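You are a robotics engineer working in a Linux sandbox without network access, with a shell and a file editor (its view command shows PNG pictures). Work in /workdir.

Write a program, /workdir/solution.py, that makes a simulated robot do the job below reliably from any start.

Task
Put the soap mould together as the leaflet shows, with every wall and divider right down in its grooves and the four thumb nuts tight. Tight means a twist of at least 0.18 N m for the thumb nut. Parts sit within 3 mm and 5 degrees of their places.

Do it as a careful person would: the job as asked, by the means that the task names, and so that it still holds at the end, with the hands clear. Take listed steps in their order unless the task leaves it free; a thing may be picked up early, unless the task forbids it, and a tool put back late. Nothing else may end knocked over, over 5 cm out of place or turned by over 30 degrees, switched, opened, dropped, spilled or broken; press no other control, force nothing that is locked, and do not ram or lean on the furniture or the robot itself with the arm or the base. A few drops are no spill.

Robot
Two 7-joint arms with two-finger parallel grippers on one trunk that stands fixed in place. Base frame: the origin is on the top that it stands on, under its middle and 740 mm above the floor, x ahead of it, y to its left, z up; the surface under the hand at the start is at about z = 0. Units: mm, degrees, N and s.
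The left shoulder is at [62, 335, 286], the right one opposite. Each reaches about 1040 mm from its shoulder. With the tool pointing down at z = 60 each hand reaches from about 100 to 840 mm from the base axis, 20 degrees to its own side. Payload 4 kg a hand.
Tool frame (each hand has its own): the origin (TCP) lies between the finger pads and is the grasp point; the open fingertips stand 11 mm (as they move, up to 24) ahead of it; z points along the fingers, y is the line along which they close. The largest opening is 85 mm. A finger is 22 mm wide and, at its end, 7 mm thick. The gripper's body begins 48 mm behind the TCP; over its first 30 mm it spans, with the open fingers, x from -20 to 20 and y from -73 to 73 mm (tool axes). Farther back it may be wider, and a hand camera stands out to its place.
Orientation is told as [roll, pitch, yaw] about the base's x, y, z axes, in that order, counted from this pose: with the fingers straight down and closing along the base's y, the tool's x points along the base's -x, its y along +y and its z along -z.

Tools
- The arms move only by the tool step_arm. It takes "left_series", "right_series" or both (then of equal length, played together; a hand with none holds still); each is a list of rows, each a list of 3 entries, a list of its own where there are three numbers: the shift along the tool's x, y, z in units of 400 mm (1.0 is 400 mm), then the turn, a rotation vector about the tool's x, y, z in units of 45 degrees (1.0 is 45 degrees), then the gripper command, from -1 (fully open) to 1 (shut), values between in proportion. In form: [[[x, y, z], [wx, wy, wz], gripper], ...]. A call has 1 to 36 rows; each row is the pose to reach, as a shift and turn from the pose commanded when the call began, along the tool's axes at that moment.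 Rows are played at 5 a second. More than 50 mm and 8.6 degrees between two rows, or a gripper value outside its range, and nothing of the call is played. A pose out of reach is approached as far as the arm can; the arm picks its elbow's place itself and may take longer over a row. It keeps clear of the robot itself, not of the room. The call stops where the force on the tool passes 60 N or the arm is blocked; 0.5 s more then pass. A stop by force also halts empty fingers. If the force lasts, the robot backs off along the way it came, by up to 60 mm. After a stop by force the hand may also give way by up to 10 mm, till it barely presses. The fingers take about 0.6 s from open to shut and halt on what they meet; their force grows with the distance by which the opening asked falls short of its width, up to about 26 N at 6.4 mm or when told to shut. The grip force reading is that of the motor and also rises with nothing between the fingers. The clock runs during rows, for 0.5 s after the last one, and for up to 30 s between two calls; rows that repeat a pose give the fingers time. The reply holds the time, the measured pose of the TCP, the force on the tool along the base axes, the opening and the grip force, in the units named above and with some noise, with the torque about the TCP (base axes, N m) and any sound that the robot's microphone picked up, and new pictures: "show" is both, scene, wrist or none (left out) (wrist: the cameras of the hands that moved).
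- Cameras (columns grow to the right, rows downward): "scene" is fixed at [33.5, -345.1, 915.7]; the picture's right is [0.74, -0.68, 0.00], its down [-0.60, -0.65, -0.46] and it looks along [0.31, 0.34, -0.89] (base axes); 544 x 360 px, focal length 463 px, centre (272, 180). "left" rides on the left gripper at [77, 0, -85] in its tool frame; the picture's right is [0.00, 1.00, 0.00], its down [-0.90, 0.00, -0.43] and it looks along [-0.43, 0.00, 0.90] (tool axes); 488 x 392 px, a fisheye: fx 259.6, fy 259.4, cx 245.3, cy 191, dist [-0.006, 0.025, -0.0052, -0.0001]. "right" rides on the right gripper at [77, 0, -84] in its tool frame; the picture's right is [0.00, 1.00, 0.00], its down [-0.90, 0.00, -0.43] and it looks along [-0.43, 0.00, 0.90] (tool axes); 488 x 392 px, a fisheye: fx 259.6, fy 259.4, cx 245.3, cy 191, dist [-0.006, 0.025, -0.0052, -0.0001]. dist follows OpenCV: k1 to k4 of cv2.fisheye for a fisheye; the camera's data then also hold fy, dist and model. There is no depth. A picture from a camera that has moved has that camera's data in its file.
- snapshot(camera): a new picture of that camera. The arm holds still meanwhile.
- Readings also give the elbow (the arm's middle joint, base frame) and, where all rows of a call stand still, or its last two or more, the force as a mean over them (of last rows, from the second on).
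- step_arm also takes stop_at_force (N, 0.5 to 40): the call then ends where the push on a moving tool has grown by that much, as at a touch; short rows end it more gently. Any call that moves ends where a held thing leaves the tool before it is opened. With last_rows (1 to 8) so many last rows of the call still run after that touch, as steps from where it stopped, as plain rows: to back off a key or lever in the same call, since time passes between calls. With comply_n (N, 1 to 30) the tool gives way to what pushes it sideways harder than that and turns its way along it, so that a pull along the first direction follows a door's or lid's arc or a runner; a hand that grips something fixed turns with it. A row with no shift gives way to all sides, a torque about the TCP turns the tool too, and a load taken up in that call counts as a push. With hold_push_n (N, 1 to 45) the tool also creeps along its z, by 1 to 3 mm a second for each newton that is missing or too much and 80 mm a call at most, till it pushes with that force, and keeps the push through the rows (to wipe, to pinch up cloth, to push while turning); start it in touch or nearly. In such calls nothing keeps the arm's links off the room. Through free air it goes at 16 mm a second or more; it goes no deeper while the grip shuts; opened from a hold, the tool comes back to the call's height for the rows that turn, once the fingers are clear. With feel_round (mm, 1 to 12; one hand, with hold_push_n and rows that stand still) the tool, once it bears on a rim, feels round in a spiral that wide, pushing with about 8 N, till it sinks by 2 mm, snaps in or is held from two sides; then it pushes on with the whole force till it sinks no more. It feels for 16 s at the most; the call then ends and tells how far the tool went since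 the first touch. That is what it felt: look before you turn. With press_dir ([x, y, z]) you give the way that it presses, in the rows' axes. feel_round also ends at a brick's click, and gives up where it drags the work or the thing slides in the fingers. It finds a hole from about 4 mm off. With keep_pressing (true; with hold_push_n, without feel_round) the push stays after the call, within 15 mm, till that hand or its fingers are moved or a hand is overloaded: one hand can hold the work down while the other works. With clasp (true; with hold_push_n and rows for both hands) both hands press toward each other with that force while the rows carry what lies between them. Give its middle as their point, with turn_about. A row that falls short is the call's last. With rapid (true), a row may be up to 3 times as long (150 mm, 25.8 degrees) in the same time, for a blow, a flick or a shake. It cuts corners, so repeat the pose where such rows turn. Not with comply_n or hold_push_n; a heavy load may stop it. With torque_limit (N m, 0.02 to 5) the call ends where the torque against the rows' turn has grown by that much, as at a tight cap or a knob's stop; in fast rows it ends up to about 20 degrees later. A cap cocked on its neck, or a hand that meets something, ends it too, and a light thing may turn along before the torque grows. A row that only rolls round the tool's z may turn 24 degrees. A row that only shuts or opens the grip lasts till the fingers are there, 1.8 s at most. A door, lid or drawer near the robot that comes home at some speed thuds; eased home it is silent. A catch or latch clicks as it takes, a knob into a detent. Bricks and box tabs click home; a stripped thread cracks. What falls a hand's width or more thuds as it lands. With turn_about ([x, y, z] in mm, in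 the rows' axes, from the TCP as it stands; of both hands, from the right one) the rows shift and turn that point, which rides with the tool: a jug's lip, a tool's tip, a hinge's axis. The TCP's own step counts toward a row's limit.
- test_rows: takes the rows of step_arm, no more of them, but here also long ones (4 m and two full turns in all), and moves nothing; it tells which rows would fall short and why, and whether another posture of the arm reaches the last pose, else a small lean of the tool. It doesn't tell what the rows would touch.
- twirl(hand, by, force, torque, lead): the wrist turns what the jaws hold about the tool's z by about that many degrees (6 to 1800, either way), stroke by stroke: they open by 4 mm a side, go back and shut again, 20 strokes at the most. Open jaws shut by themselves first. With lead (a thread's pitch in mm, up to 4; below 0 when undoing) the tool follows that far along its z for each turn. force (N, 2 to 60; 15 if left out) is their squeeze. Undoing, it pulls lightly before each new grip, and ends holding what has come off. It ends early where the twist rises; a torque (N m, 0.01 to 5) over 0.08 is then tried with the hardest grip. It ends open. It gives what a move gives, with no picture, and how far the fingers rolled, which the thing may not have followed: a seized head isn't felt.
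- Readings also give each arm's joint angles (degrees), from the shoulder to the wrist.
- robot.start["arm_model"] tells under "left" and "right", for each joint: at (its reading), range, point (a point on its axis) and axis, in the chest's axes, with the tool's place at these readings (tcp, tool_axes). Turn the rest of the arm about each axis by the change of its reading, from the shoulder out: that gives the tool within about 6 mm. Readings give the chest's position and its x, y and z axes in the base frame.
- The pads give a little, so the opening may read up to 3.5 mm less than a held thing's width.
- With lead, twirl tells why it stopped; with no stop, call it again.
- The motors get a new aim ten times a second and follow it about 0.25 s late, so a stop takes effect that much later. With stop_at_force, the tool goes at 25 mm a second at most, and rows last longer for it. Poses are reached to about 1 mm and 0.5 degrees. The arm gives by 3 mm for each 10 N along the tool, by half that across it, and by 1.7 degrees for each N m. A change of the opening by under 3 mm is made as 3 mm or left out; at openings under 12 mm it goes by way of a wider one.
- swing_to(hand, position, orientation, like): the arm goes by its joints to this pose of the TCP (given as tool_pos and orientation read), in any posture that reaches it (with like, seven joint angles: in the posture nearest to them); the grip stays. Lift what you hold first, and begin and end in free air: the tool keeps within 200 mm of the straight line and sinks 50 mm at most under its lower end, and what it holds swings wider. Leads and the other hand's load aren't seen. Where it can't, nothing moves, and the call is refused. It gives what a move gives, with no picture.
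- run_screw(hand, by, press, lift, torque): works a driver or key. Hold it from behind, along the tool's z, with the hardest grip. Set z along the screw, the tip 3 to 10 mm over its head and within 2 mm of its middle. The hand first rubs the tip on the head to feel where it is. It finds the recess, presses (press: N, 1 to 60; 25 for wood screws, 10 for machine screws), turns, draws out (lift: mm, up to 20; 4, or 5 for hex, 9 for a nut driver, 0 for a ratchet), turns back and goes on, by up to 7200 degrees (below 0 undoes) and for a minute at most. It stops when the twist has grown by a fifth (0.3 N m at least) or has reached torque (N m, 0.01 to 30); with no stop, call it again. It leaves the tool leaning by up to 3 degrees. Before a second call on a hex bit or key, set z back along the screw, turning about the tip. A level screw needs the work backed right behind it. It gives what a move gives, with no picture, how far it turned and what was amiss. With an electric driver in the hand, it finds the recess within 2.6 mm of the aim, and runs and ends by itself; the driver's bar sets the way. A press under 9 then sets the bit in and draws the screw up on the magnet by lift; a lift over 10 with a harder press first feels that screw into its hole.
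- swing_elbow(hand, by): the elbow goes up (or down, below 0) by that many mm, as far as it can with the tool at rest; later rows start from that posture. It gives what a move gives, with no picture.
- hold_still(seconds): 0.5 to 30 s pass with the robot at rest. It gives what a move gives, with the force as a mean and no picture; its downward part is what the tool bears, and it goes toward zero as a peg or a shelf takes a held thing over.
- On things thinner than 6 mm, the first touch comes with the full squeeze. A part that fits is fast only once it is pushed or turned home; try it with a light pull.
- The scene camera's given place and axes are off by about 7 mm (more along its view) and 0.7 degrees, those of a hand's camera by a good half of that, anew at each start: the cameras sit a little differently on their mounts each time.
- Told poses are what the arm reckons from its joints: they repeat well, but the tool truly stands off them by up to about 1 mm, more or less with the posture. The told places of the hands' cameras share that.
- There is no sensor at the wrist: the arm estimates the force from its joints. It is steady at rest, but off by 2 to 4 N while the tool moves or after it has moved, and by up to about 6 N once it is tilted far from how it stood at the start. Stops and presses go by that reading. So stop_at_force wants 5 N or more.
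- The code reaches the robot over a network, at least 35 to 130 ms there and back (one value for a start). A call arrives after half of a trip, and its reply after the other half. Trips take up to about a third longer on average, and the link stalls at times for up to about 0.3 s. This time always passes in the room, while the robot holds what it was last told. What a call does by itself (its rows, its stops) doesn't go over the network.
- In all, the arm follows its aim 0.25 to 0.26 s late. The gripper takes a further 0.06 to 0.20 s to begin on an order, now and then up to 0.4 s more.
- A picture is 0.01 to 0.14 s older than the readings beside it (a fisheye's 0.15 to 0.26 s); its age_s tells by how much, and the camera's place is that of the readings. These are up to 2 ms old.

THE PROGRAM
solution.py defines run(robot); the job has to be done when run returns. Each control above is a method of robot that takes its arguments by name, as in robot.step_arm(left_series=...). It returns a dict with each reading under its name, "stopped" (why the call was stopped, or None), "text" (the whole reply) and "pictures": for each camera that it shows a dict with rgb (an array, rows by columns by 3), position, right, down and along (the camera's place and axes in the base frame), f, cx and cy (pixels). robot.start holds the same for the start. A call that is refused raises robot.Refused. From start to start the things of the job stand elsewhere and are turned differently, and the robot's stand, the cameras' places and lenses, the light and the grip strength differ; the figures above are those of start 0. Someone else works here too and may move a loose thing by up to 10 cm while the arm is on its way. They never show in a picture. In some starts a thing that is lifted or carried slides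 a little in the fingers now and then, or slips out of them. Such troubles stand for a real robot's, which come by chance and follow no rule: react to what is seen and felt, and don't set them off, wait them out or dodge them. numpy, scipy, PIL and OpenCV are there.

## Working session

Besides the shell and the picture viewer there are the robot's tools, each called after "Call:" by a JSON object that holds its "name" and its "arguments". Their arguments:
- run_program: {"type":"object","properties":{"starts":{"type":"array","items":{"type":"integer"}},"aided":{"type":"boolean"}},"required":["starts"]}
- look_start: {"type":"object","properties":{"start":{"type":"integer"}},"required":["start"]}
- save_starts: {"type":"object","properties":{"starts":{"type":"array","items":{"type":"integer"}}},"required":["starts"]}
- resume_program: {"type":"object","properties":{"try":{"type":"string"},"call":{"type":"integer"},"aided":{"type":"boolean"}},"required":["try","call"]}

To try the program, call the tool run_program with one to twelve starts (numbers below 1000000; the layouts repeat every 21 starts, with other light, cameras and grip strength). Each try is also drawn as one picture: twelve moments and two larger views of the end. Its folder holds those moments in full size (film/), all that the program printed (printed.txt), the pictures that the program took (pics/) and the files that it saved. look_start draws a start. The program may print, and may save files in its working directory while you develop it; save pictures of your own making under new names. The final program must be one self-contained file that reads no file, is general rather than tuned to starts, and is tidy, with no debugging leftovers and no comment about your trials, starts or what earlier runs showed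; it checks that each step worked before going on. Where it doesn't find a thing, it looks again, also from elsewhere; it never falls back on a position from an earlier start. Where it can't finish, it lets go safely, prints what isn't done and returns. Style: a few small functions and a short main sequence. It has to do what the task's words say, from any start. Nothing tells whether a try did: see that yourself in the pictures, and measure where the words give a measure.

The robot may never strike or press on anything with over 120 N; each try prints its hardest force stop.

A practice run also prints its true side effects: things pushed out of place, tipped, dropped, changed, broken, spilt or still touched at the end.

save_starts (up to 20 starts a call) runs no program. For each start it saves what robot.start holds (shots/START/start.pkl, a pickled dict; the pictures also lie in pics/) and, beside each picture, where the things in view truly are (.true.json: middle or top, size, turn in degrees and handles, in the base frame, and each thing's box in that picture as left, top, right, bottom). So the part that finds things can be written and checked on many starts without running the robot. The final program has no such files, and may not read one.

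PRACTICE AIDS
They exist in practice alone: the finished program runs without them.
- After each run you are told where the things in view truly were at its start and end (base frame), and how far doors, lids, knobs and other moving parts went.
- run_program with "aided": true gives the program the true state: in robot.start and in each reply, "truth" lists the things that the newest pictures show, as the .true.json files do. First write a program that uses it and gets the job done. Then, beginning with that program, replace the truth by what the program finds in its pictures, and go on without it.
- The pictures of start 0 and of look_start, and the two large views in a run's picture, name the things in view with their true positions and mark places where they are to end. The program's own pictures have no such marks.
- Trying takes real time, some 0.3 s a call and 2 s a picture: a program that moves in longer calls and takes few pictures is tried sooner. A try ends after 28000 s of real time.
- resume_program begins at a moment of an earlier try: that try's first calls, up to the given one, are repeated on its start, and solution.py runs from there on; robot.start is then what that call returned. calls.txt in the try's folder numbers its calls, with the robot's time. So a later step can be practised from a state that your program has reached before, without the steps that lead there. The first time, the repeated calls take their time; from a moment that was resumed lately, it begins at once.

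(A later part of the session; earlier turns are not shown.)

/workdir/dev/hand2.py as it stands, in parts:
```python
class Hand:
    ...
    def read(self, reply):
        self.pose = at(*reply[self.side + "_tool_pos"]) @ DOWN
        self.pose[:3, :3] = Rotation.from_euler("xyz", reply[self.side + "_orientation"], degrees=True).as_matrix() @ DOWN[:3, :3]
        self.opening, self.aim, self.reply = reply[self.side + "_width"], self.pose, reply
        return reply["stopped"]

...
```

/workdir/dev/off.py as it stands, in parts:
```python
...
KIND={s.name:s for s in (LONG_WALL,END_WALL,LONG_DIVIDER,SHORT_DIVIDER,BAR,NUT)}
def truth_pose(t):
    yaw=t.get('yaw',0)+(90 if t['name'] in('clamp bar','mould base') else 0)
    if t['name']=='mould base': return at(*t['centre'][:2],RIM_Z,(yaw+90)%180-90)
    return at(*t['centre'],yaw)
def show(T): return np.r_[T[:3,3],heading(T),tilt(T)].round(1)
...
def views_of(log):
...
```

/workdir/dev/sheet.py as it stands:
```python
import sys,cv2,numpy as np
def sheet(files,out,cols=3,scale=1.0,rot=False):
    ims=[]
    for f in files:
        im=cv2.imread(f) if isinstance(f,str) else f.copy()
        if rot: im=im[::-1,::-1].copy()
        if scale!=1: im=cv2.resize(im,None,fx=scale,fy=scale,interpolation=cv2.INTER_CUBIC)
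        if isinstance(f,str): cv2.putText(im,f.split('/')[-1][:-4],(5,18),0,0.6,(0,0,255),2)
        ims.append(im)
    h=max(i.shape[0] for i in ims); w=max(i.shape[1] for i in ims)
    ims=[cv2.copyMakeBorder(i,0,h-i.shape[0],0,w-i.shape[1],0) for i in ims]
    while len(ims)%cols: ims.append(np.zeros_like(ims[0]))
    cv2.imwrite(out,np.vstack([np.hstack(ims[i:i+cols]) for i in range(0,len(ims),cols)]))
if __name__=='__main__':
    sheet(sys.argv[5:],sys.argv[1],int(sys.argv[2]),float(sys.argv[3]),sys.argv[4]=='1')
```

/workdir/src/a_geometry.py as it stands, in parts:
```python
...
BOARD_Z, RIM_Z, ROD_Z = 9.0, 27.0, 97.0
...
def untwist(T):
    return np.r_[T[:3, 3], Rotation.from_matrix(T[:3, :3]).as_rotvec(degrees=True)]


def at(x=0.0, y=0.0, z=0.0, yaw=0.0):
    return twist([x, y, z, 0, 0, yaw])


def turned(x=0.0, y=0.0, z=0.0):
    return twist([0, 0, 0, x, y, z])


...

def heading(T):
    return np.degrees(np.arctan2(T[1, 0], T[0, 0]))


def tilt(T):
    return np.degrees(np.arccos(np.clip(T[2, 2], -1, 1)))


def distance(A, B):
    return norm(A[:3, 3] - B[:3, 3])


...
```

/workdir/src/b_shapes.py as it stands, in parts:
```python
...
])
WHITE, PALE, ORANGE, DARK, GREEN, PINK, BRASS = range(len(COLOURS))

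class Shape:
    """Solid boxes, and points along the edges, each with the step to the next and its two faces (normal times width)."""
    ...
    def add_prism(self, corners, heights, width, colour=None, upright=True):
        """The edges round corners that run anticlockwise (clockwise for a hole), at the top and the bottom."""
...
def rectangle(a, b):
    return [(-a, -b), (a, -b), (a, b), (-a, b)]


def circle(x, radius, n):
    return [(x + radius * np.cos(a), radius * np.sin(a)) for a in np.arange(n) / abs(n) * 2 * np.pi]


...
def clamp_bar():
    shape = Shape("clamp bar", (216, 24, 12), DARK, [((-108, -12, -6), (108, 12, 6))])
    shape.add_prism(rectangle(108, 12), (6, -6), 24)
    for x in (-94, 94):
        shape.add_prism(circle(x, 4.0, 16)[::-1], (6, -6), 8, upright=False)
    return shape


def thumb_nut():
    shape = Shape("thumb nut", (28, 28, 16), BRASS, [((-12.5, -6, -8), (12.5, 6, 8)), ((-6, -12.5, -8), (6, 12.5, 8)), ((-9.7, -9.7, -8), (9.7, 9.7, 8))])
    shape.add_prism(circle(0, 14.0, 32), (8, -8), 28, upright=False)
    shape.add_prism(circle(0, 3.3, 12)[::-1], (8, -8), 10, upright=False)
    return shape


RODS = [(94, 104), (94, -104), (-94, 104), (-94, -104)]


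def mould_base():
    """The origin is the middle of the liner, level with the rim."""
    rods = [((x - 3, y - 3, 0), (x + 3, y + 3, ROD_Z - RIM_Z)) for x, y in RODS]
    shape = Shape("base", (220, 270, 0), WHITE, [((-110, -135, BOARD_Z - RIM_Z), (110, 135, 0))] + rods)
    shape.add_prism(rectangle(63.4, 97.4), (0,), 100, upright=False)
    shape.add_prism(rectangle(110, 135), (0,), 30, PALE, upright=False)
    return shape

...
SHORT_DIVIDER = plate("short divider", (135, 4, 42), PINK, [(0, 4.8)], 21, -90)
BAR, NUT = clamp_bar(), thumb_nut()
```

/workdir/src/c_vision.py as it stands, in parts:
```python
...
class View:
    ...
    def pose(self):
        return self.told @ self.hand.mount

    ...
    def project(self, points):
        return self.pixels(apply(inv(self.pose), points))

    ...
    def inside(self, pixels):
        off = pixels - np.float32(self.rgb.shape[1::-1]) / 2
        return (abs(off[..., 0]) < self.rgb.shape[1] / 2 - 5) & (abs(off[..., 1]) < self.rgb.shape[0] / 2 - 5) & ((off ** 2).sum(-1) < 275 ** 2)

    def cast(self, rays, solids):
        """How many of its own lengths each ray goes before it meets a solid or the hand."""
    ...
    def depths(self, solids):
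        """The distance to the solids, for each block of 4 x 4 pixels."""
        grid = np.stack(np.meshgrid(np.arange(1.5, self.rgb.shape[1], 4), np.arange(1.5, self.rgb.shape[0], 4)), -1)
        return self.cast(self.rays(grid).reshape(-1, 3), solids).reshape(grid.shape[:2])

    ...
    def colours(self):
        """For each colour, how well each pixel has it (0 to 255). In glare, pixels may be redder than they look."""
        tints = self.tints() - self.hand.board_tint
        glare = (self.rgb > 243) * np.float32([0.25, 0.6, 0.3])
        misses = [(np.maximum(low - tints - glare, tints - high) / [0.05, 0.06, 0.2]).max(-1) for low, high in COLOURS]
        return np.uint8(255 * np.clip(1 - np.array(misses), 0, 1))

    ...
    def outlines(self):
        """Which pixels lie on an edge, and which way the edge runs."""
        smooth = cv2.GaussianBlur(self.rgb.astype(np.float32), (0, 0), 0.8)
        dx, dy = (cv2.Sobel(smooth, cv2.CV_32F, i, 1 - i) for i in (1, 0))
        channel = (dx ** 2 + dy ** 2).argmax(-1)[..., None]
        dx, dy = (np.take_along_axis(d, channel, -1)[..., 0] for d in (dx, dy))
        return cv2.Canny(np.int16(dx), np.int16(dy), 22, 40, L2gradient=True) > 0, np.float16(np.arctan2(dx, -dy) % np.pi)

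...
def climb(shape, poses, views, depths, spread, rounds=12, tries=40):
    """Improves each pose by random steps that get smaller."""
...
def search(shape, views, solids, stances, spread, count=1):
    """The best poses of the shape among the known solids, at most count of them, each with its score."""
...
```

View /workdir/v/t.png

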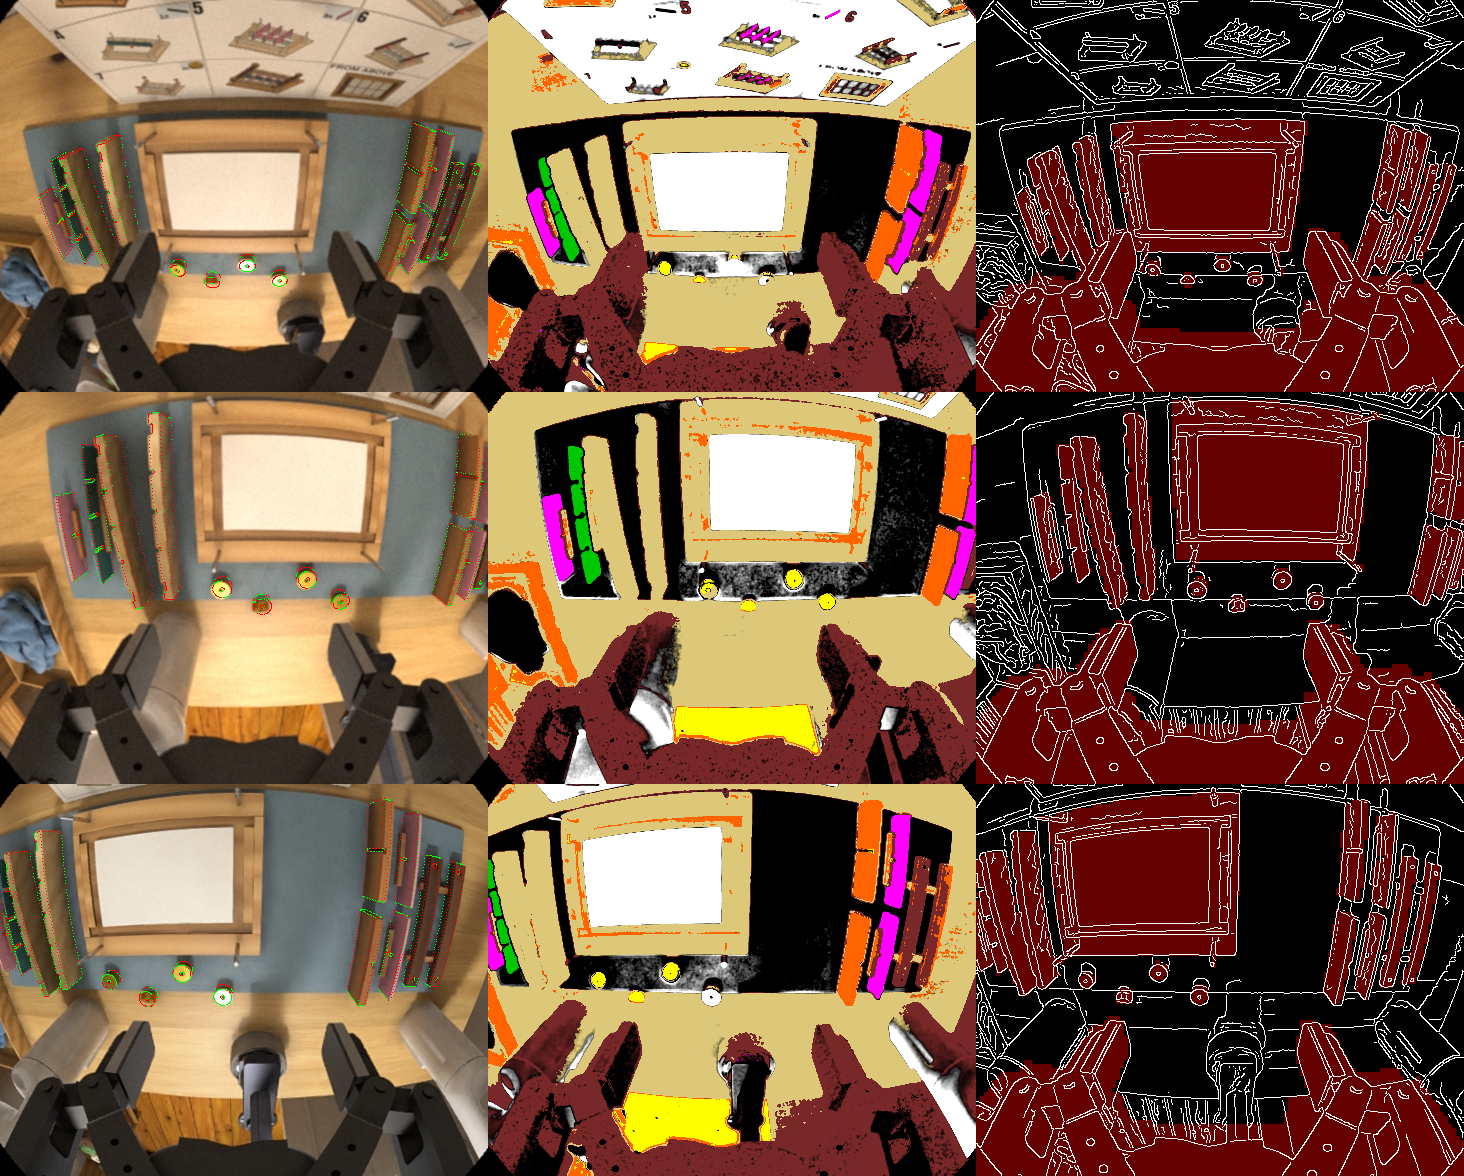

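```bash
cd /workdir; cat > dev/s3.py <<'E'
exec(open('/workdir/dev/off.py').read())
ims=[]
pal=np.array([(255,255,255),(120,200,220),(0,100,255),(40,40,120),(0,200,0),(255,0,255),(0,255,255)])
for d in sys.argv[1:]:
    log=pickle.load(open(d+'/log.pkl','rb')); hands,vs=views_of(log); tr=log[0]['truth']
    B=mould_base(); base=truth_pose([t for t in tr if t['name']=='mould base'][0])
    for side in hands: base,q=fit(B,base,[v for v in vs if v.tag=='cal' and v.side==side],(20,20,0,0,0,10),reaches=(12,8,5,3,2,1.5),calibrate=True)
    nuts=[t for t in tr if t['name']=='thumb nut']; t=max(nuts,key=lambda t:t['tilt']); print(d,[(n['centre'],n['tilt'],n.get('yaw')) for n in nuts])
    T=at(*t['centre'])
    c=[]
    for v in vs:
        if v.tag not in('survey','cal'): continue
        p=v.project(T[None,:3,3])[0]
        if not (30<p[0]<458 and 30<p[1]<362) or v.cast(T[None,:3,3]-v.pose[:3,3],[])[0]<1: continue
        c.append((distance(T,v.pose),v,p))
    c.sort(key=lambda a:a[0]); c=(c*3)[:5]
    for _,v,p in c:
        u,w=np.int32(p); im=v.rgb[w-25:w+25,u-25:u+25,::-1]; col=v.colours[BRASS][w-25:w+25,u-25:u+25]; e=np.uint8(v.outlines[0][w-25:w+25,u-25:u+25])*255
        ims+= [cv2.resize(im,None,fx=3,fy=3,interpolation=cv2.INTER_CUBIC), cv2.resize(np.dstack([e,col,col]),None,fx=3,fy=3,interpolation=0)]
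sheet(ims,'v/t.png',10,1)
E
python3 dev/s3.py runs/010_start{0,3,4,9,14,18,2}
```

```text
runs/010_start0 [([208.0, 270.0, 13.0], 90, 98.0), ([249.0, 177.0, 17.0], 0, -89.0), ([255.0, 129.0, 17.0], 0, 116.0), ([251.0, 47.0, 17.0], 0, -89.0)]
runs/010_start3 [([121.0, 259.0, 12.0], 44, 93.0), ([142.0, 208.0, 17.0], 0, -108.0), ([121.0, 117.0, 12.0], 50, 85.0), ([132.0, 57.0, 17.0], 0, 22.0)]
runs/010_start4 [([155.0, 245.0, 17.0], 0, -90.0), ([122.0, 184.0, 12.0], 44, 131.0), ([170.0, 118.0, 17.0], 0, -102.0), ([131.0, 58.0, 17.0], 0, 27.0)]
runs/010_start9 [([222.0, 254.0, 12.0], 52, 145.0), ([234.0, 161.0, 17.0], 0, 52.0), ([213.0, 91.0, 13.0], 90, -85.0), ([252.0, 46.0, 17.0], 0, -91.0)]
runs/010_start14 [([259.0, 234.0, 17.0], 0, 1.0), ([251.0, 187.0, 17.0], 0, -91.0), ([235.0, 116.0, 17.0], 0, -83.0), ([213.0, 60.0, 10.0], 13, 131.0)]
runs/010_start18 [([121.0, 232.0, 12.0], 41, 50.0), ([155.0, 180.0, 17.0], 0, -90.0), ([121.0, 120.0, 10.0], 15, 23.0), ([155.0, 50.0, 17.0], 0, -90.0)]
runs/010_start2 [([255.0, 245.0, 17.0], 0, -90.0), ([255.0, 180.0, 17.0], 0, -90.0), ([255.0, 115.0, 17.0], 0, -90.0), ([255.0, 50.0, 17.0], 0, -90.0)]
```

View /workdir/v/t.png

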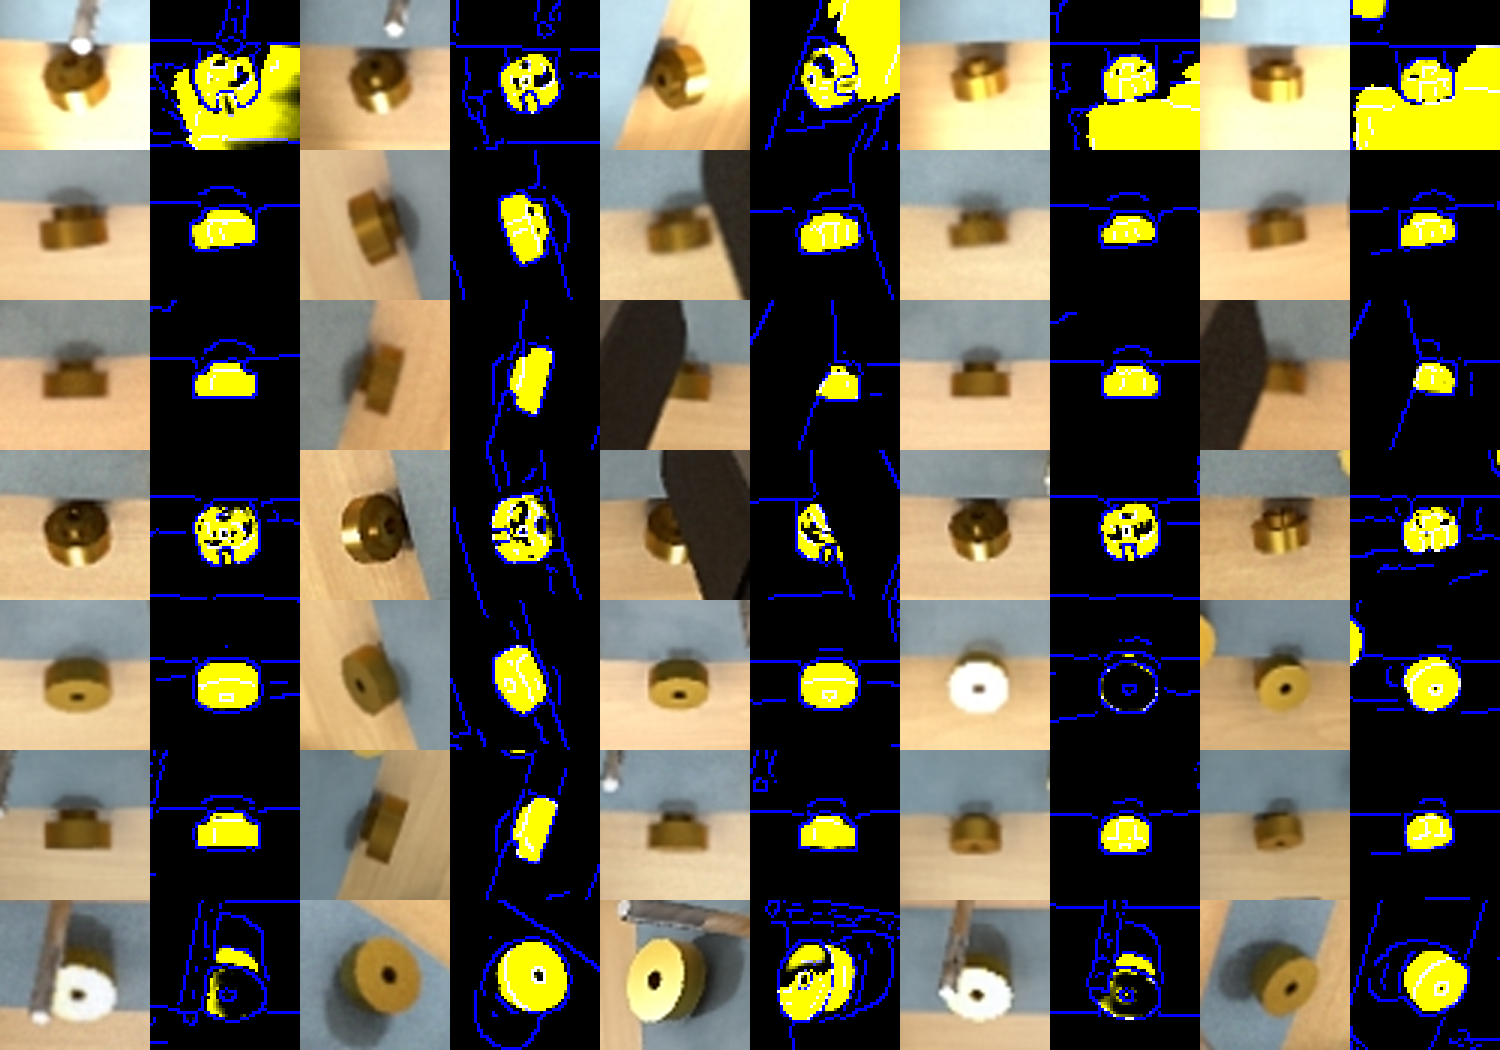

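```bash
cd /workdir; cat > dev/s4.py <<'E'
exec(open('/workdir/dev/off.py').read())
def nut(R,hh,r,hole=3.3):
    s=Shape("thumb nut",(28,28,16),BRASS,[((-R*.92,-R*.38,8-hh),(R*.92,R*.38,8)),((-R*.38,-R*.92,8-hh),(R*.38,R*.92,8)),((-R*.7,-R*.7,8-hh),(R*.7,R*.7,8)),((-r*.7,-r*.7,-8),(r*.7,r*.7,0))])
    s.add_prism(circle(0,R,32),(8,8-hh),2*R,upright=False)
    s.add_prism(circle(0,r,16),(8-hh,-8),2*r,upright=False)
    s.add_prism(circle(0,hole,12)[::-1],(8,-8),10,upright=False)
    return s
data=[]
for d in sys.argv[1:]:
    log=pickle.load(open(d+'/log.pkl','rb')); hands,vs=views_of(log); tr=log[0]['truth']
    B=mould_base(); base=truth_pose([t for t in tr if t['name']=='mould base'][0])
    for side in hands: base,q=fit(B,base,[v for v in vs if v.tag=='cal' and v.side==side],(20,20,0,0,0,10),reaches=(12,8,5,3,2,1.5),calibrate=True)
    for t in tr:
        if t['name']!='thumb nut': continue
        T=at(*t['centre']); vv=sorted([v for v in vs if v.tag in('survey','cal') and v.inside(v.project(T[None,:3,3]))[0] and v.cast(T[None,:3,3]-v.pose[:3,3],[])[0]>1],key=lambda v:distance(T,v.pose))[:6]
        T=T@turned(y=-t['tilt'])
        s=nut(13,11,7)
        if t['tilt']:
            P=np.array([at(*t['centre'],a)@turned(y=-t['tilt']) for a in range(-30,31,15)]); P,sc=climb(s,P,vv,[v.depths([]) for v in vv],np.array([2,2,2,10,10,0])); T=P[sc.argmax()]
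        T,q=fit(s,T,vv,(2,2,2,5,5,0) if t['tilt'] else (2,2,0,0,0,0)); print(t['centre'],t['tilt'],show(T),T[:3,2],round(q,2)); data.append((T,vv,t['tilt']))
def Q(**k):
    p=dict(R=13,hh=11,r=7); p.update(k); s=nut(**p)
    return np.array([np.mean([fit(s,T,vv,(2,2,2,5,5,0) if tl else (2,2,0,0,0,0))[1] for T,vv,tl in data if (tl>20)==w]) for w in (False,True)]).round(3)*100
for R in (12.5,13,13.5,14): print('R',R,Q(R=R))
for hh in (9,10,11,12,13): print('hh',hh,Q(hh=hh))
for r in (6,7,8,9): print('r',r,Q(r=r))
for r in (2.5,3,3.5,4): print('hole',r,Q(hole=r))
E
python3 dev/s4.py runs/010_start{0,3,4,9,18}
```

```text
[208.0, 270.0, 13.0] 90 [208.7 270.5  13.3 133.8  90.5] [-0.99 -0.12 -0.01] 0.7
[249.0, 177.0, 17.0] 0 [249.8 176.8  17.    0.    0. ] [ 0. -0.  1.] 0.57
[255.0, 129.0, 17.0] 0 [255.3 128.6  17.    0.    0. ] [ 0. -0.  1.] 0.48
[251.0, 47.0, 17.0] 0 [251.3  46.9  17.    0.    0. ] [0. 0. 1.] 0.47
[121.0, 259.0, 12.0] 44 [119.4 259.6  10.8 -14.7  42.2] [-0.67  0.    0.74] 0.74
[142.0, 208.0, 17.0] 0 [141.6 208.4  17.   -0.    0. ] [ 0. -0.  1.] 0.53
[121.0, 117.0, 12.0] 50 [121.1 118.7  11.9 -14.4  51. ] [-0.77 -0.12  0.63] 0.78
[132.0, 57.0, 17.0] 0 [131.8  58.4  17.   -0.    0. ] [0. 0. 1.] 0.6
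[155.0, 245.0, 17.0] 0 [155.6 244.1  17.   -0.    0. ] [ 0. -0.  1.] 0.65
[122.0, 184.0, 12.0] 44 [123.9 182.3  14.4 -15.2  43.8] [-0.69  0.02  0.72] 0.87
[170.0, 118.0, 17.0] 0 [170.  116.8  17.    0.    0. ] [ 0. -0.  1.] 0.55
[131.0, 58.0, 17.0] 0 [130.7  57.3  17.    0.    0. ] [ 0. -0.  1.] 0.55
[222.0, 254.0, 12.0] 52 [222.  253.5  13.    0.   52.7] [-0.8   0.01  0.61] 0.86
[234.0, 161.0, 17.0] 0 [233.6 161.   17.   -0.    0. ] [0. 0. 1.] 0.7
[213.0, 91.0, 13.0] 90 [ 212.5   90.9   12.7 -152.7   92.5] [-1.   -0.07 -0.04] 0.75
[252.0, 46.0, 17.0] 0 [251.8  45.7  17.   -0.    0. ] [0. 0. 1.] 0.64
[121.0, 232.0, 12.0] 41 [120.1 231.8  12.7 -14.9  41.3] [-0.66 -0.    0.75] 0.93
[155.0, 180.0, 17.0] 0 [153.9 180.1  17.   -0.    0. ] [ 0. -0.  1.] 0.62
[121.0, 120.0, 10.0] 15 [120.1 120.   11.3  14.9  12.5] [-0.22  0.    0.98] 0.94
[155.0, 50.0, 17.0] 0 [153.7  50.   17.   -0.    0. ] [0. 0. 1.] 0.64
R 12.5 [51.9 78.4]
R 13 [61. 81.]
R 13.5 [72.  81.2]
R 14 [76.1 79.1]
hh 9 [52.1 62.4]
hh 10 [57.  75.3]
hh 11 [61. 81.]
hh 12 [62.7 73.8]
hh 13 [60.8 64.3]
r 6 [61.2 79.4]
r 7 [61. 81.]
r 8 [61.1 81.6]
r 9 [61.7 80.2]
hole 2.5 [62.6 80.7]
hole 3 [61.9 81.2]
hole 3.5 [60.1 80.6]
hole 4 [58.1 80.5]
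```

```bash
cd /workdir; python3 - <<'E'
import re
p='src/a_geometry.py'; s=open(p).read()
s=s.replace('''def heading(T):
    return np.degrees(np.arctan2(T[1, 0], T[0, 0]))
''','''def heading(T):
    """The turn about the vertical that is left once the tilt is taken out."""
    return np.degrees(np.arctan2(T[..., 1, 0] - T[..., 0, 1], T[..., 0, 0] + T[..., 1, 1]))
''').replace("np.clip(T[2, 2], -1, 1)","np.clip(T[..., 2, 2], -1, 1)").replace("norm(A[:3, 3] - B[:3, 3])","norm(A[..., :3, 3] - B[..., :3, 3], axis=-1)")
open(p,'w').write(s)
p='src/b_shapes.py'; s=open(p).read()
s=s.replace('''# brass
''','''# brass
    [(-0.08, -0.08, -1.0), (0.06, 0.08, 0.7)],   # blue board
''').replace("PINK, BRASS = ","PINK, BRASS, BLUE = ")
a=s.index('def thumb_nut'); b=s.index('RODS =')
s=s[:a]+'''def thumb_nut():
    head = [((-x, -y, -3), (x, y, 8)) for x, y in ((9.6, 9.6), (12.6, 5.2), (5.2, 12.6))]
    shape = Shape("thumb nut", (28, 28, 16), BRASS, head + [((-5.3, -5.3, -8), (5.3, 5.3, -2))])
    shape.add_prism(circle(0, 13.7, 32), (8, -3), 28, upright=False)
    shape.add_prism(circle(0, 7.5, 16), (-3, -8), 15, upright=False)
    shape.add_prism(circle(0, 2.8, 10)[::-1], (8, -8), 10, upright=False)
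    return shape


def work_board():
    """The origin is the middle of its top."""
    shape = Shape("board", (300, 860, 0), BLUE, [((-150, -430, -BOARD_Z), (150, 430, 0))])
    shape.add_prism(rectangle(150, 430), (0,), 300, upright=False)
    return shape


'''+s[b:]
s=s.replace("BAR, NUT = clamp_bar(), thumb_nut()","BAR, NUT, BOARD = clamp_bar(), thumb_nut(), work_board()")
open(p,'w').write(s)
E
cat > dev/s5.py <<'E'
exec(open('/workdir/dev/off.py').read())
for d in sys.argv[1:]:
    log=pickle.load(open(d+'/log.pkl','rb')); hands,vs=views_of(log); tr=log[0]['truth']
    sv=[v for v in vs if v.tag=='survey']; t0=time.time()
    B=mould_base(); tb=truth_pose([t for t in tr if t['name']=='mould base'][0]); base=tb; out=''
    for side in hands:
        base,q=fit(B,base,[v for v in vs if v.tag=='cal' and v.side==side],(20,20,0,0,0,10),reaches=(12,8,5,3,2,1.5),calibrate=True); out+=' | %s %.2f %s'%(untwist(inv(tb)@base)[[0,1]],q,untwist(hands[side].mount))
    print(d,show(tb),out)
    res=search(BOARD,sv,[(B,base)],np.tile(at(z=BOARD_Z),(3000,1,1)),np.array([10,40,0,0,0,2.]))
    for T,sc in res:
        T2,q=fit(BOARD,T,sv,(5,5,0,0,0,2),[(B,base)]); print('   board',show(T),round(sc,2),show(T2),round(q,2),'%.1fs'%(time.time()-t0))
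print([t for t in tr if t['name'] not in KIND])
E
python3 dev/s5.py runs/010_start*; python3 -c "
import pickle
s=pickle.load(open('/workdir/shots/0/start.pkl','rb')); print(s['arm_model']['left']['range'],s['arm_model']['left']['point']); print(s.keys())"
```

```text
runs/010_start0 [405. 139.  27.   1.   0.]  | [-0.04  1.  ] 0.97 [ 5.05  1.4  -1.78 -0.07  0.15 -0.07] | [-0.57 -0.28] 1.00 [ 2.45  0.66  7.06 -0.32  0.23  0.21]
   board [658.3   9.3   9.   90.7   0. ] 0.32 [657.2   9.4   9.   90.9   0. ] 0.63 3.3s
runs/010_start14 [405. 144.  27.  -1.   0.]  | [-1.01 -0.98] 1.00 [ 0.35 -5.09 -1.84 -0.01  0.31  0.47] | [-0.81 -0.26] 0.99 [ 1.76 -0.12  0.16  0.38 -0.37  0.18]
   board [652.5   3.8   9.  -91.6   0. ] 0.23 [651.5   3.5   9.  -91.4   0. ] 0.56 3.3s
runs/010_start18 [310. 140.  27.   0.   0.]  | [-0.5   0.52] 1.00 [-0.06  0.68  1.33  0.34  0.37  0.59] | [-1.69 -0.44] 1.00 [ 1.01  4.55 -1.09 -0.38  0.59 -0.02]
   board [560.3 374.7   9.   90.    0. ] 0.14 [558.7 375.3   9.   90.    0. ] 0.53 3.0s
runs/010_start19 [404. 146.  27.   0.   0.]  | [0.11 0.52] 1.00 [ 0.06 -0.14 -1.69  0.05  0.23 -0.17] | [1.91 0.3 ] 0.96 [-1.83 -0.9   2.87  0.26  0.41  0.45]
   board [653.8 382.6   9.  -89.8   0. ] 0.33 [654.1 383.3   9.  -89.7   0. ] 0.67 3.1s
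runs/010_start2 [410. 140.  27.   0.   0.]  | [-0.07 -0.22] 1.00 [-2.74 -1.73  0.17  0.32  0.59 -0.35] | [-2.  -0.3] 0.99 [-0.7   0.52 -1.61  0.05  0.11 -0.07]
   board [661.    5.8   9.   90.1   0. ] 0.28 [660.6   5.3   9.   89.9   0. ] 0.54 3.4s
runs/010_start3 [310. 140.  27.   0.   0.]  | [-0.5   0.42] 0.96 [ 3.04  2.65 -0.62  0.04 -0.16 -0.3 ] | [0.76 0.94] 1.00 [-4.22  2.85  1.14 -0.05 -0.09  0.4 ]
   board [-242.1 -116.9    9.   -85.7    0. ] 0.0 [-238.5 -117.     9.   -86.1    0. ] 0.14 3.0s
runs/010_start4 [310. 140.  27.   0.   0.]  | [ 0.63 -0.31] 1.00 [ 1.3   1.97 -3.31  0.36 -0.    0.26] | [-0.2  -2.24] 1.00 [ 3.24 -1.02 -3.01  0.07  0.35 -0.58]
   board [-298.8   26.8    9.   -92.3    0. ] 0.0 [-299.9   20.3    9.   -90.2    0. ] 0.37 3.1s
runs/010_start6 [401. 146.  27.   2.   0.]  | [-1.36  0.09] 1.00 [ 0.11  1.63  4.48  0.02  0.01 -0.15] | [ 0.19 -1.08] 1.00 [ 2.79  2.31 -5.62  0.1  -0.54  0.47]
   board [379.3  93.5   9.    0.2   0. ] 0.11 [379.3  94.7   9.    0.    0. ] 0.68 3.2s
runs/010_start7 [403. 141.  27.   0.   0.]  | [ 0.65 -0.28] 1.00 [ 4.15  1.71  0.42 -0.05 -0.23  0.23] | [-1.67  0.27] 0.99 [ -1.41  -2.21 -11.23   0.03  -0.5    0.34]
   board [655.6   9.8   9.  -89.7   0. ] 0.19 [655.2   8.5   9.  -89.7   0. ] 0.55 2.9s
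runs/010_start9 [408. 134.  27.  -1.   0.]  | [0.33 0.6 ] 1.00 [ 0.88  0.   -5.23 -0.1   0.09 -0.33] | [-0.38 -0.84] 1.00 [ 0.23 -0.71 -6.95  0.05 -0.43  0.21]
   board [662.1 367.5   9.   89.7   0. ] 0.29 [661.5 367.8   9.   89.4   0. ] 0.72 3.2s
[{'name': 'mould base', 'centre': [408.0, 134.0, 53.0], 'size': [270.0, 220.0, 88.0], 'yaw': -91.0, 'tilt': 0, 'foot_top_z': [9.0, 97.0]}, {'name': 'mould leaflet', 'centre': [645.0, 95.0, 133.0], 'size': [420.0, 193.0, 265.0], 'yaw': -90.0, 'tilt': 0, 'foot_top_z': [0.0, 265.0]}]
[[-175.0, 175.0], [-126.0, 126.0], [-175.0, 175.0], [2.0, 145.0], [-175.0, 175.0], [-117.0, 117.0], [-175.0, 175.0]] [[60.0, 330.0, -128.3], [61.8, 335.1, 0.0], [141.8, 313.8, 193.6], [215.8, 281.6, 387.9], [371.8, 146.0, 360.5], [453.0, 79.5, 346.1], [453.1, 79.3, 178.7]]
dict_keys(['stopped', 'text', 't', 'left_tool_pos', 'left_orientation', 'left_ft_force', 'left_moment', 'left_width', 'left_finger_force', 'left_joint angles', 'left_elbow', 'right_tool_pos', 'right_orientation', 'right_ft_force', 'right_moment', 'right_width', 'right_finger_force', 'right_joint angles', 'right_elbow', 'chest position', 'chest axes', 'pictures', 'arm_model'])
```

```bash
cd /workdir; cat > dev/s5.py <<'E'
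exec(open('/workdir/dev/off.py').read())
for d in sys.argv[1:]:
    log=pickle.load(open(d+'/log.pkl','rb')); hands,vs=views_of(log); tr=log[0]['truth']
    B=mould_base(); tb=truth_pose([t for t in tr if t['name']=='mould base'][0]); base=tb; print(d)
    for side in hands:
      for tags in (('cal',),('cal','again','survey')):
        hands[side].mount=np.eye(4)
        base,q=fit(B,tb,[v for v in vs if v.tag in tags and v.side==side],(20,20,0,0,0,10),reaches=(12,8,5,3,2,1.5),calibrate=True); print(side,' %s %.2f %s'%(untwist(inv(tb)@base)[[0,1,5]],q,untwist(hands[side].mount)))
        print('    ',*[v.tag[0]+str(untwist(inv(tb)@fit(B,base,[v],(3,3,3,0,0,2))[0])[[0,1,2]].round(1)) for v in vs if v.side==side and v.tag in('cal','again')])
E
python3 dev/s5.py runs/010_start{2,4,7,19}
```

```text
runs/010_start2
left  [-0.07 -0.22  0.15] 1.00 [-2.74 -1.73  0.17  0.32  0.59 -0.35]
     c[-0.1  0.2 -0.2] c[-0.1 -0.6  0.1] a[-0.  -0.5  0.2] c[-0.  -0.2 -0. ] a[-0.  -0.2  0.1] c[-0.1 -0.2 -0. ]
left  [-0.02 -0.25  0.03] 1.00 [-2.61 -2.06  0.21  0.27  0.53 -0.26]
     c[ 0.   0.2 -0.3] c[-0.1 -0.6 -0.1] a[-0.1 -0.5  0.1] c[-0.  -0.1 -0.2] a[ 0.  -0.1 -0. ] c[-0.1 -0.2 -0.1]
right  [-2.   -0.3   0.04] 0.99 [-0.7   0.52 -1.61  0.05  0.11 -0.07]
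     c[-2.1 -0.8 -0.3] c[-2.1  0.1 -0.3] a[-2.   0.1 -0.3] c[-1.9 -0.2  0.3] a[-1.9 -0.2  0.3] c[-2.  -0.3 -0.2]
right  [-1.89 -0.2   0.  ] 0.94 [-0.07  0.04 -1.64 -0.04  0.01 -0.11]
     c[-2.1 -0.9 -0.5] c[-2.  -0.  -0.2] a[-1.9 -0.1 -0.1] c[-1.7 -0.1  0.3] a[-1.8 -0.1  0.4] c[-2.  -0.3 -0.2]
runs/010_start4
left  [ 0.63 -0.31 -0.11] 1.00 [ 1.3   1.97 -3.31  0.36 -0.    0.26]
     c[ 0.6 -0.4 -0. ] c[ 0.7 -0.3 -0. ] a[ 0.7 -0.3  0.1] c[ 0.6 -0.   0.1] a[ 0.7 -0.   0.2] c[ 0.6 -0.4 -0.1]
left  [ 0.67 -0.12 -0.01] 0.83 [ 0.24  1.7  -3.14  0.3   0.25  0.24]
     c[ 0.4 -0.5 -0.6] c[ 0.8 -0.3  0.2] a[ 0.8 -0.3  0.3] c[ 0.7 -0.1  0.1] a[ 0.8 -0.1  0.3] c[ 0.7 -0.2 -0.3]
right  [-0.2  -2.24 -0.06] 1.00 [ 3.24 -1.02 -3.01  0.07  0.35 -0.58]
     c[-0.2 -2.6 -0.2] c[-0.2 -2.  -0. ] a[-0.3 -2.1 -0.2] c[-0.2 -2.2  0.1] a[-0.1 -2.3  0. ] c[-0.2 -2.3 -0. ]
right  [-0.19 -2.13 -0.07] 0.95 [ 2.62 -0.5  -3.07  0.18  0.48 -0.53]
     c[-0.1 -2.7  0.2] c[-0.3 -2.  -0.2] a[-0.3 -2.1 -0.3] c[-0.2 -2.2  0.1] a[-0.2 -2.3 -0. ] c[-0.3 -2.1  0.1]
runs/010_start7
left  [ 0.65 -0.28  0.45] 1.00 [ 4.15  1.71  0.42 -0.05 -0.23  0.23]
     c[ 0.6 -0.2 -0.1] c[ 0.7 -0.4  0.2] a[ 0.7 -0.4  0.2] c[ 0.6 -0.1 -0.1] a[ 0.6 -0.2 -0.2] c[ 0.6 -0.3 -0. ]
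left  [ 0.68 -0.25  0.39] 1.00 [ 4.1   1.34  0.36 -0.13 -0.24  0.27]
     c[ 0.6 -0.2 -0.2] c[ 0.7 -0.3  0.2] a[ 0.7 -0.4  0.2] c[ 0.7 -0.1 -0.1] a[ 0.7 -0.1 -0.2] c[ 0.7 -0.3 -0. ]
right  [-1.67  0.27 -0.21] 0.99 [ -1.42  -2.2  -11.23   0.03  -0.5    0.34]
     c[-1.7 -0.3 -0.2] c[-1.7  0.4 -0.1] a[-1.6  0.4 -0.1] c[-1.8  0.5  0.3] a[-1.9  0.7  0.4] c[-1.5  0.3 -0.2]
right  [-1.85  0.41  0.39] 0.93 [ -2.4   -2.89 -11.53  -0.06  -0.16  -0.16]
     c[-0.6 -0.4  0.1] c[-2.   0.4 -0.2] a[-2.   0.4 -0.2] c[-1.8  0.3  0.3] a[-1.9  0.5  0.4] c[-1.8  0.5 -0.2]
runs/010_start19
left  [0.11 0.52 0.31] 1.00 [ 0.06 -0.14 -1.69  0.05  0.23 -0.17]
     c[ 0.1  0.7 -0.2] c[ 0.1  0.3 -0.2] a[ 0.1  0.3 -0.2] c[0.2 0.6 0.2] a[0.1 0.5 0.2] c[0.  0.5 0.1]
left  [0.16 0.48 0.3 ] 0.98 [-0.01 -0.43 -1.81 -0.02  0.22 -0.16]
     c[ 0.1  0.8 -0.1] c[ 0.2  0.4 -0.2] a[ 0.1  0.4 -0.2] c[0.3 0.5 0.3] a[0.2 0.5 0.3] c[0.1 0.5 0.2]
right  [1.91 0.3  0.24] 0.96 [-1.83 -0.9   2.87  0.26  0.41  0.45]
     c[ 1.9 -0.5 -0.6] c[1.9 0.7 0.5] a[2.  0.4 0.3] c[ 1.9  0.4 -0.1] a[ 1.9  0.3 -0.1] c[1.9 0.2 0. ]
right  [1.99 0.38 0.35] 0.96 [-1.91 -1.61  2.75  0.12  0.48  0.37]
     c[ 2.  -0.6 -0.6] c[1.9 0.6 0.4] a[2.  0.3 0.2] c[ 2.1  0.3 -0.2] a[ 2.   0.3 -0.2] c[ 1.9  0.4 -0. ]
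```

```bash
cd /workdir; cat > dev/s6.py <<'E'
exec(open('/workdir/dev/off.py').read())
def bare_board(views):
    grid=np.stack(np.meshgrid(np.arange(0,800,4.),np.arange(-600,700,4.),[BOARD_Z]),-1)[:,:,0]
    blue,seen=np.zeros((2,*grid.shape[:2]))
    for view in views:
        pixel,sight=view.project(grid),view.pose[:3,3]-grid
        visible=view.inside(pixel)&(sight[...,2]>0.6*norm(sight,axis=2))
        u,v=np.moveaxis((pixel*visible[...,None]+.5).astype(int),-1,0)
        visible&=view.depths([])[v//4,u//4]>500
        blue+=visible*view.colours[BLUE,v,u]/255; seen+=visible
    return grid,blue/(seen+.1)
ims=[]
for d in sys.argv[1:]:
    log=pickle.load(open(d+'/log.pkl','rb')); hands,vs=views_of(log); tr=log[0]['truth']
    sv=[v for v in vs if v.tag=='survey']; t0=time.time()
    B=mould_base(); tb=truth_pose([t for t in tr if t['name']=='mould base'][0]); base=tb; out=''
    for side in hands: base,q=fit(B,base,[v for v in vs if v.tag=='cal' and v.side==side],(20,20,0,0,0,10),reaches=(12,8,5,3,2,1.5),calibrate=True)
    grid,m=bare_board(sv); ims.append(np.dstack([np.uint8(m*255)]*3))
    mask=cv2.morphologyEx(cv2.morphologyEx(np.uint8(m>0.4),cv2.MORPH_OPEN,np.ones((3,3))),cv2.MORPH_CLOSE,np.ones((13,13)))
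    n,lab,st,_=cv2.connectedComponentsWithStats(mask); k=1+st[1:,4].argmax()
    print(d,show(tb),np.hstack(cv2.minAreaRect(np.float32(grid[lab==k][:,:2]))),'%.1f'%(time.time()-t0))
sheet(ims,'v/t.png',5,1.3)
E
python3 dev/s6.py runs/010_start*
```

```text
runs/010_start0 [405. 139.  27.   1.   0.] [375.58  94.05 295.64 856.03   0.8 ] 1.7
runs/010_start14 [405. 144.  27.  -1.   0.] [373.1  100.5  853.19 295.84  88.75] 1.7
runs/010_start18 [310. 140.  27.   0.   0.] [280.  94. 852. 296.  90.] 1.6
runs/010_start19 [404. 146.  27.   0.   0.] [375.52 102.   296.95 854.87   0.56] 1.7
runs/010_start2 [410. 140.  27.   0.   0.] [380.  94. 852. 296.  90.] 1.7
runs/010_start3 [310. 140.  27.   0.   0.] [280.  96. 848. 296.  90.] 1.7
runs/010_start4 [310. 140.  27.   0.   0.] [280.  96. 856. 296.  90.] 1.7
runs/010_start6 [401. 146.  27.   2.   0.] [380.  94. 852. 296.  90.] 1.7
runs/010_start7 [403. 141.  27.   0.   0.] [372.  96. 848. 296.  90.] 1.7
runs/010_start9 [408. 134.  27.  -1.   0.] [378.43  89.83 856.75 297.67  89.14] 1.7
```

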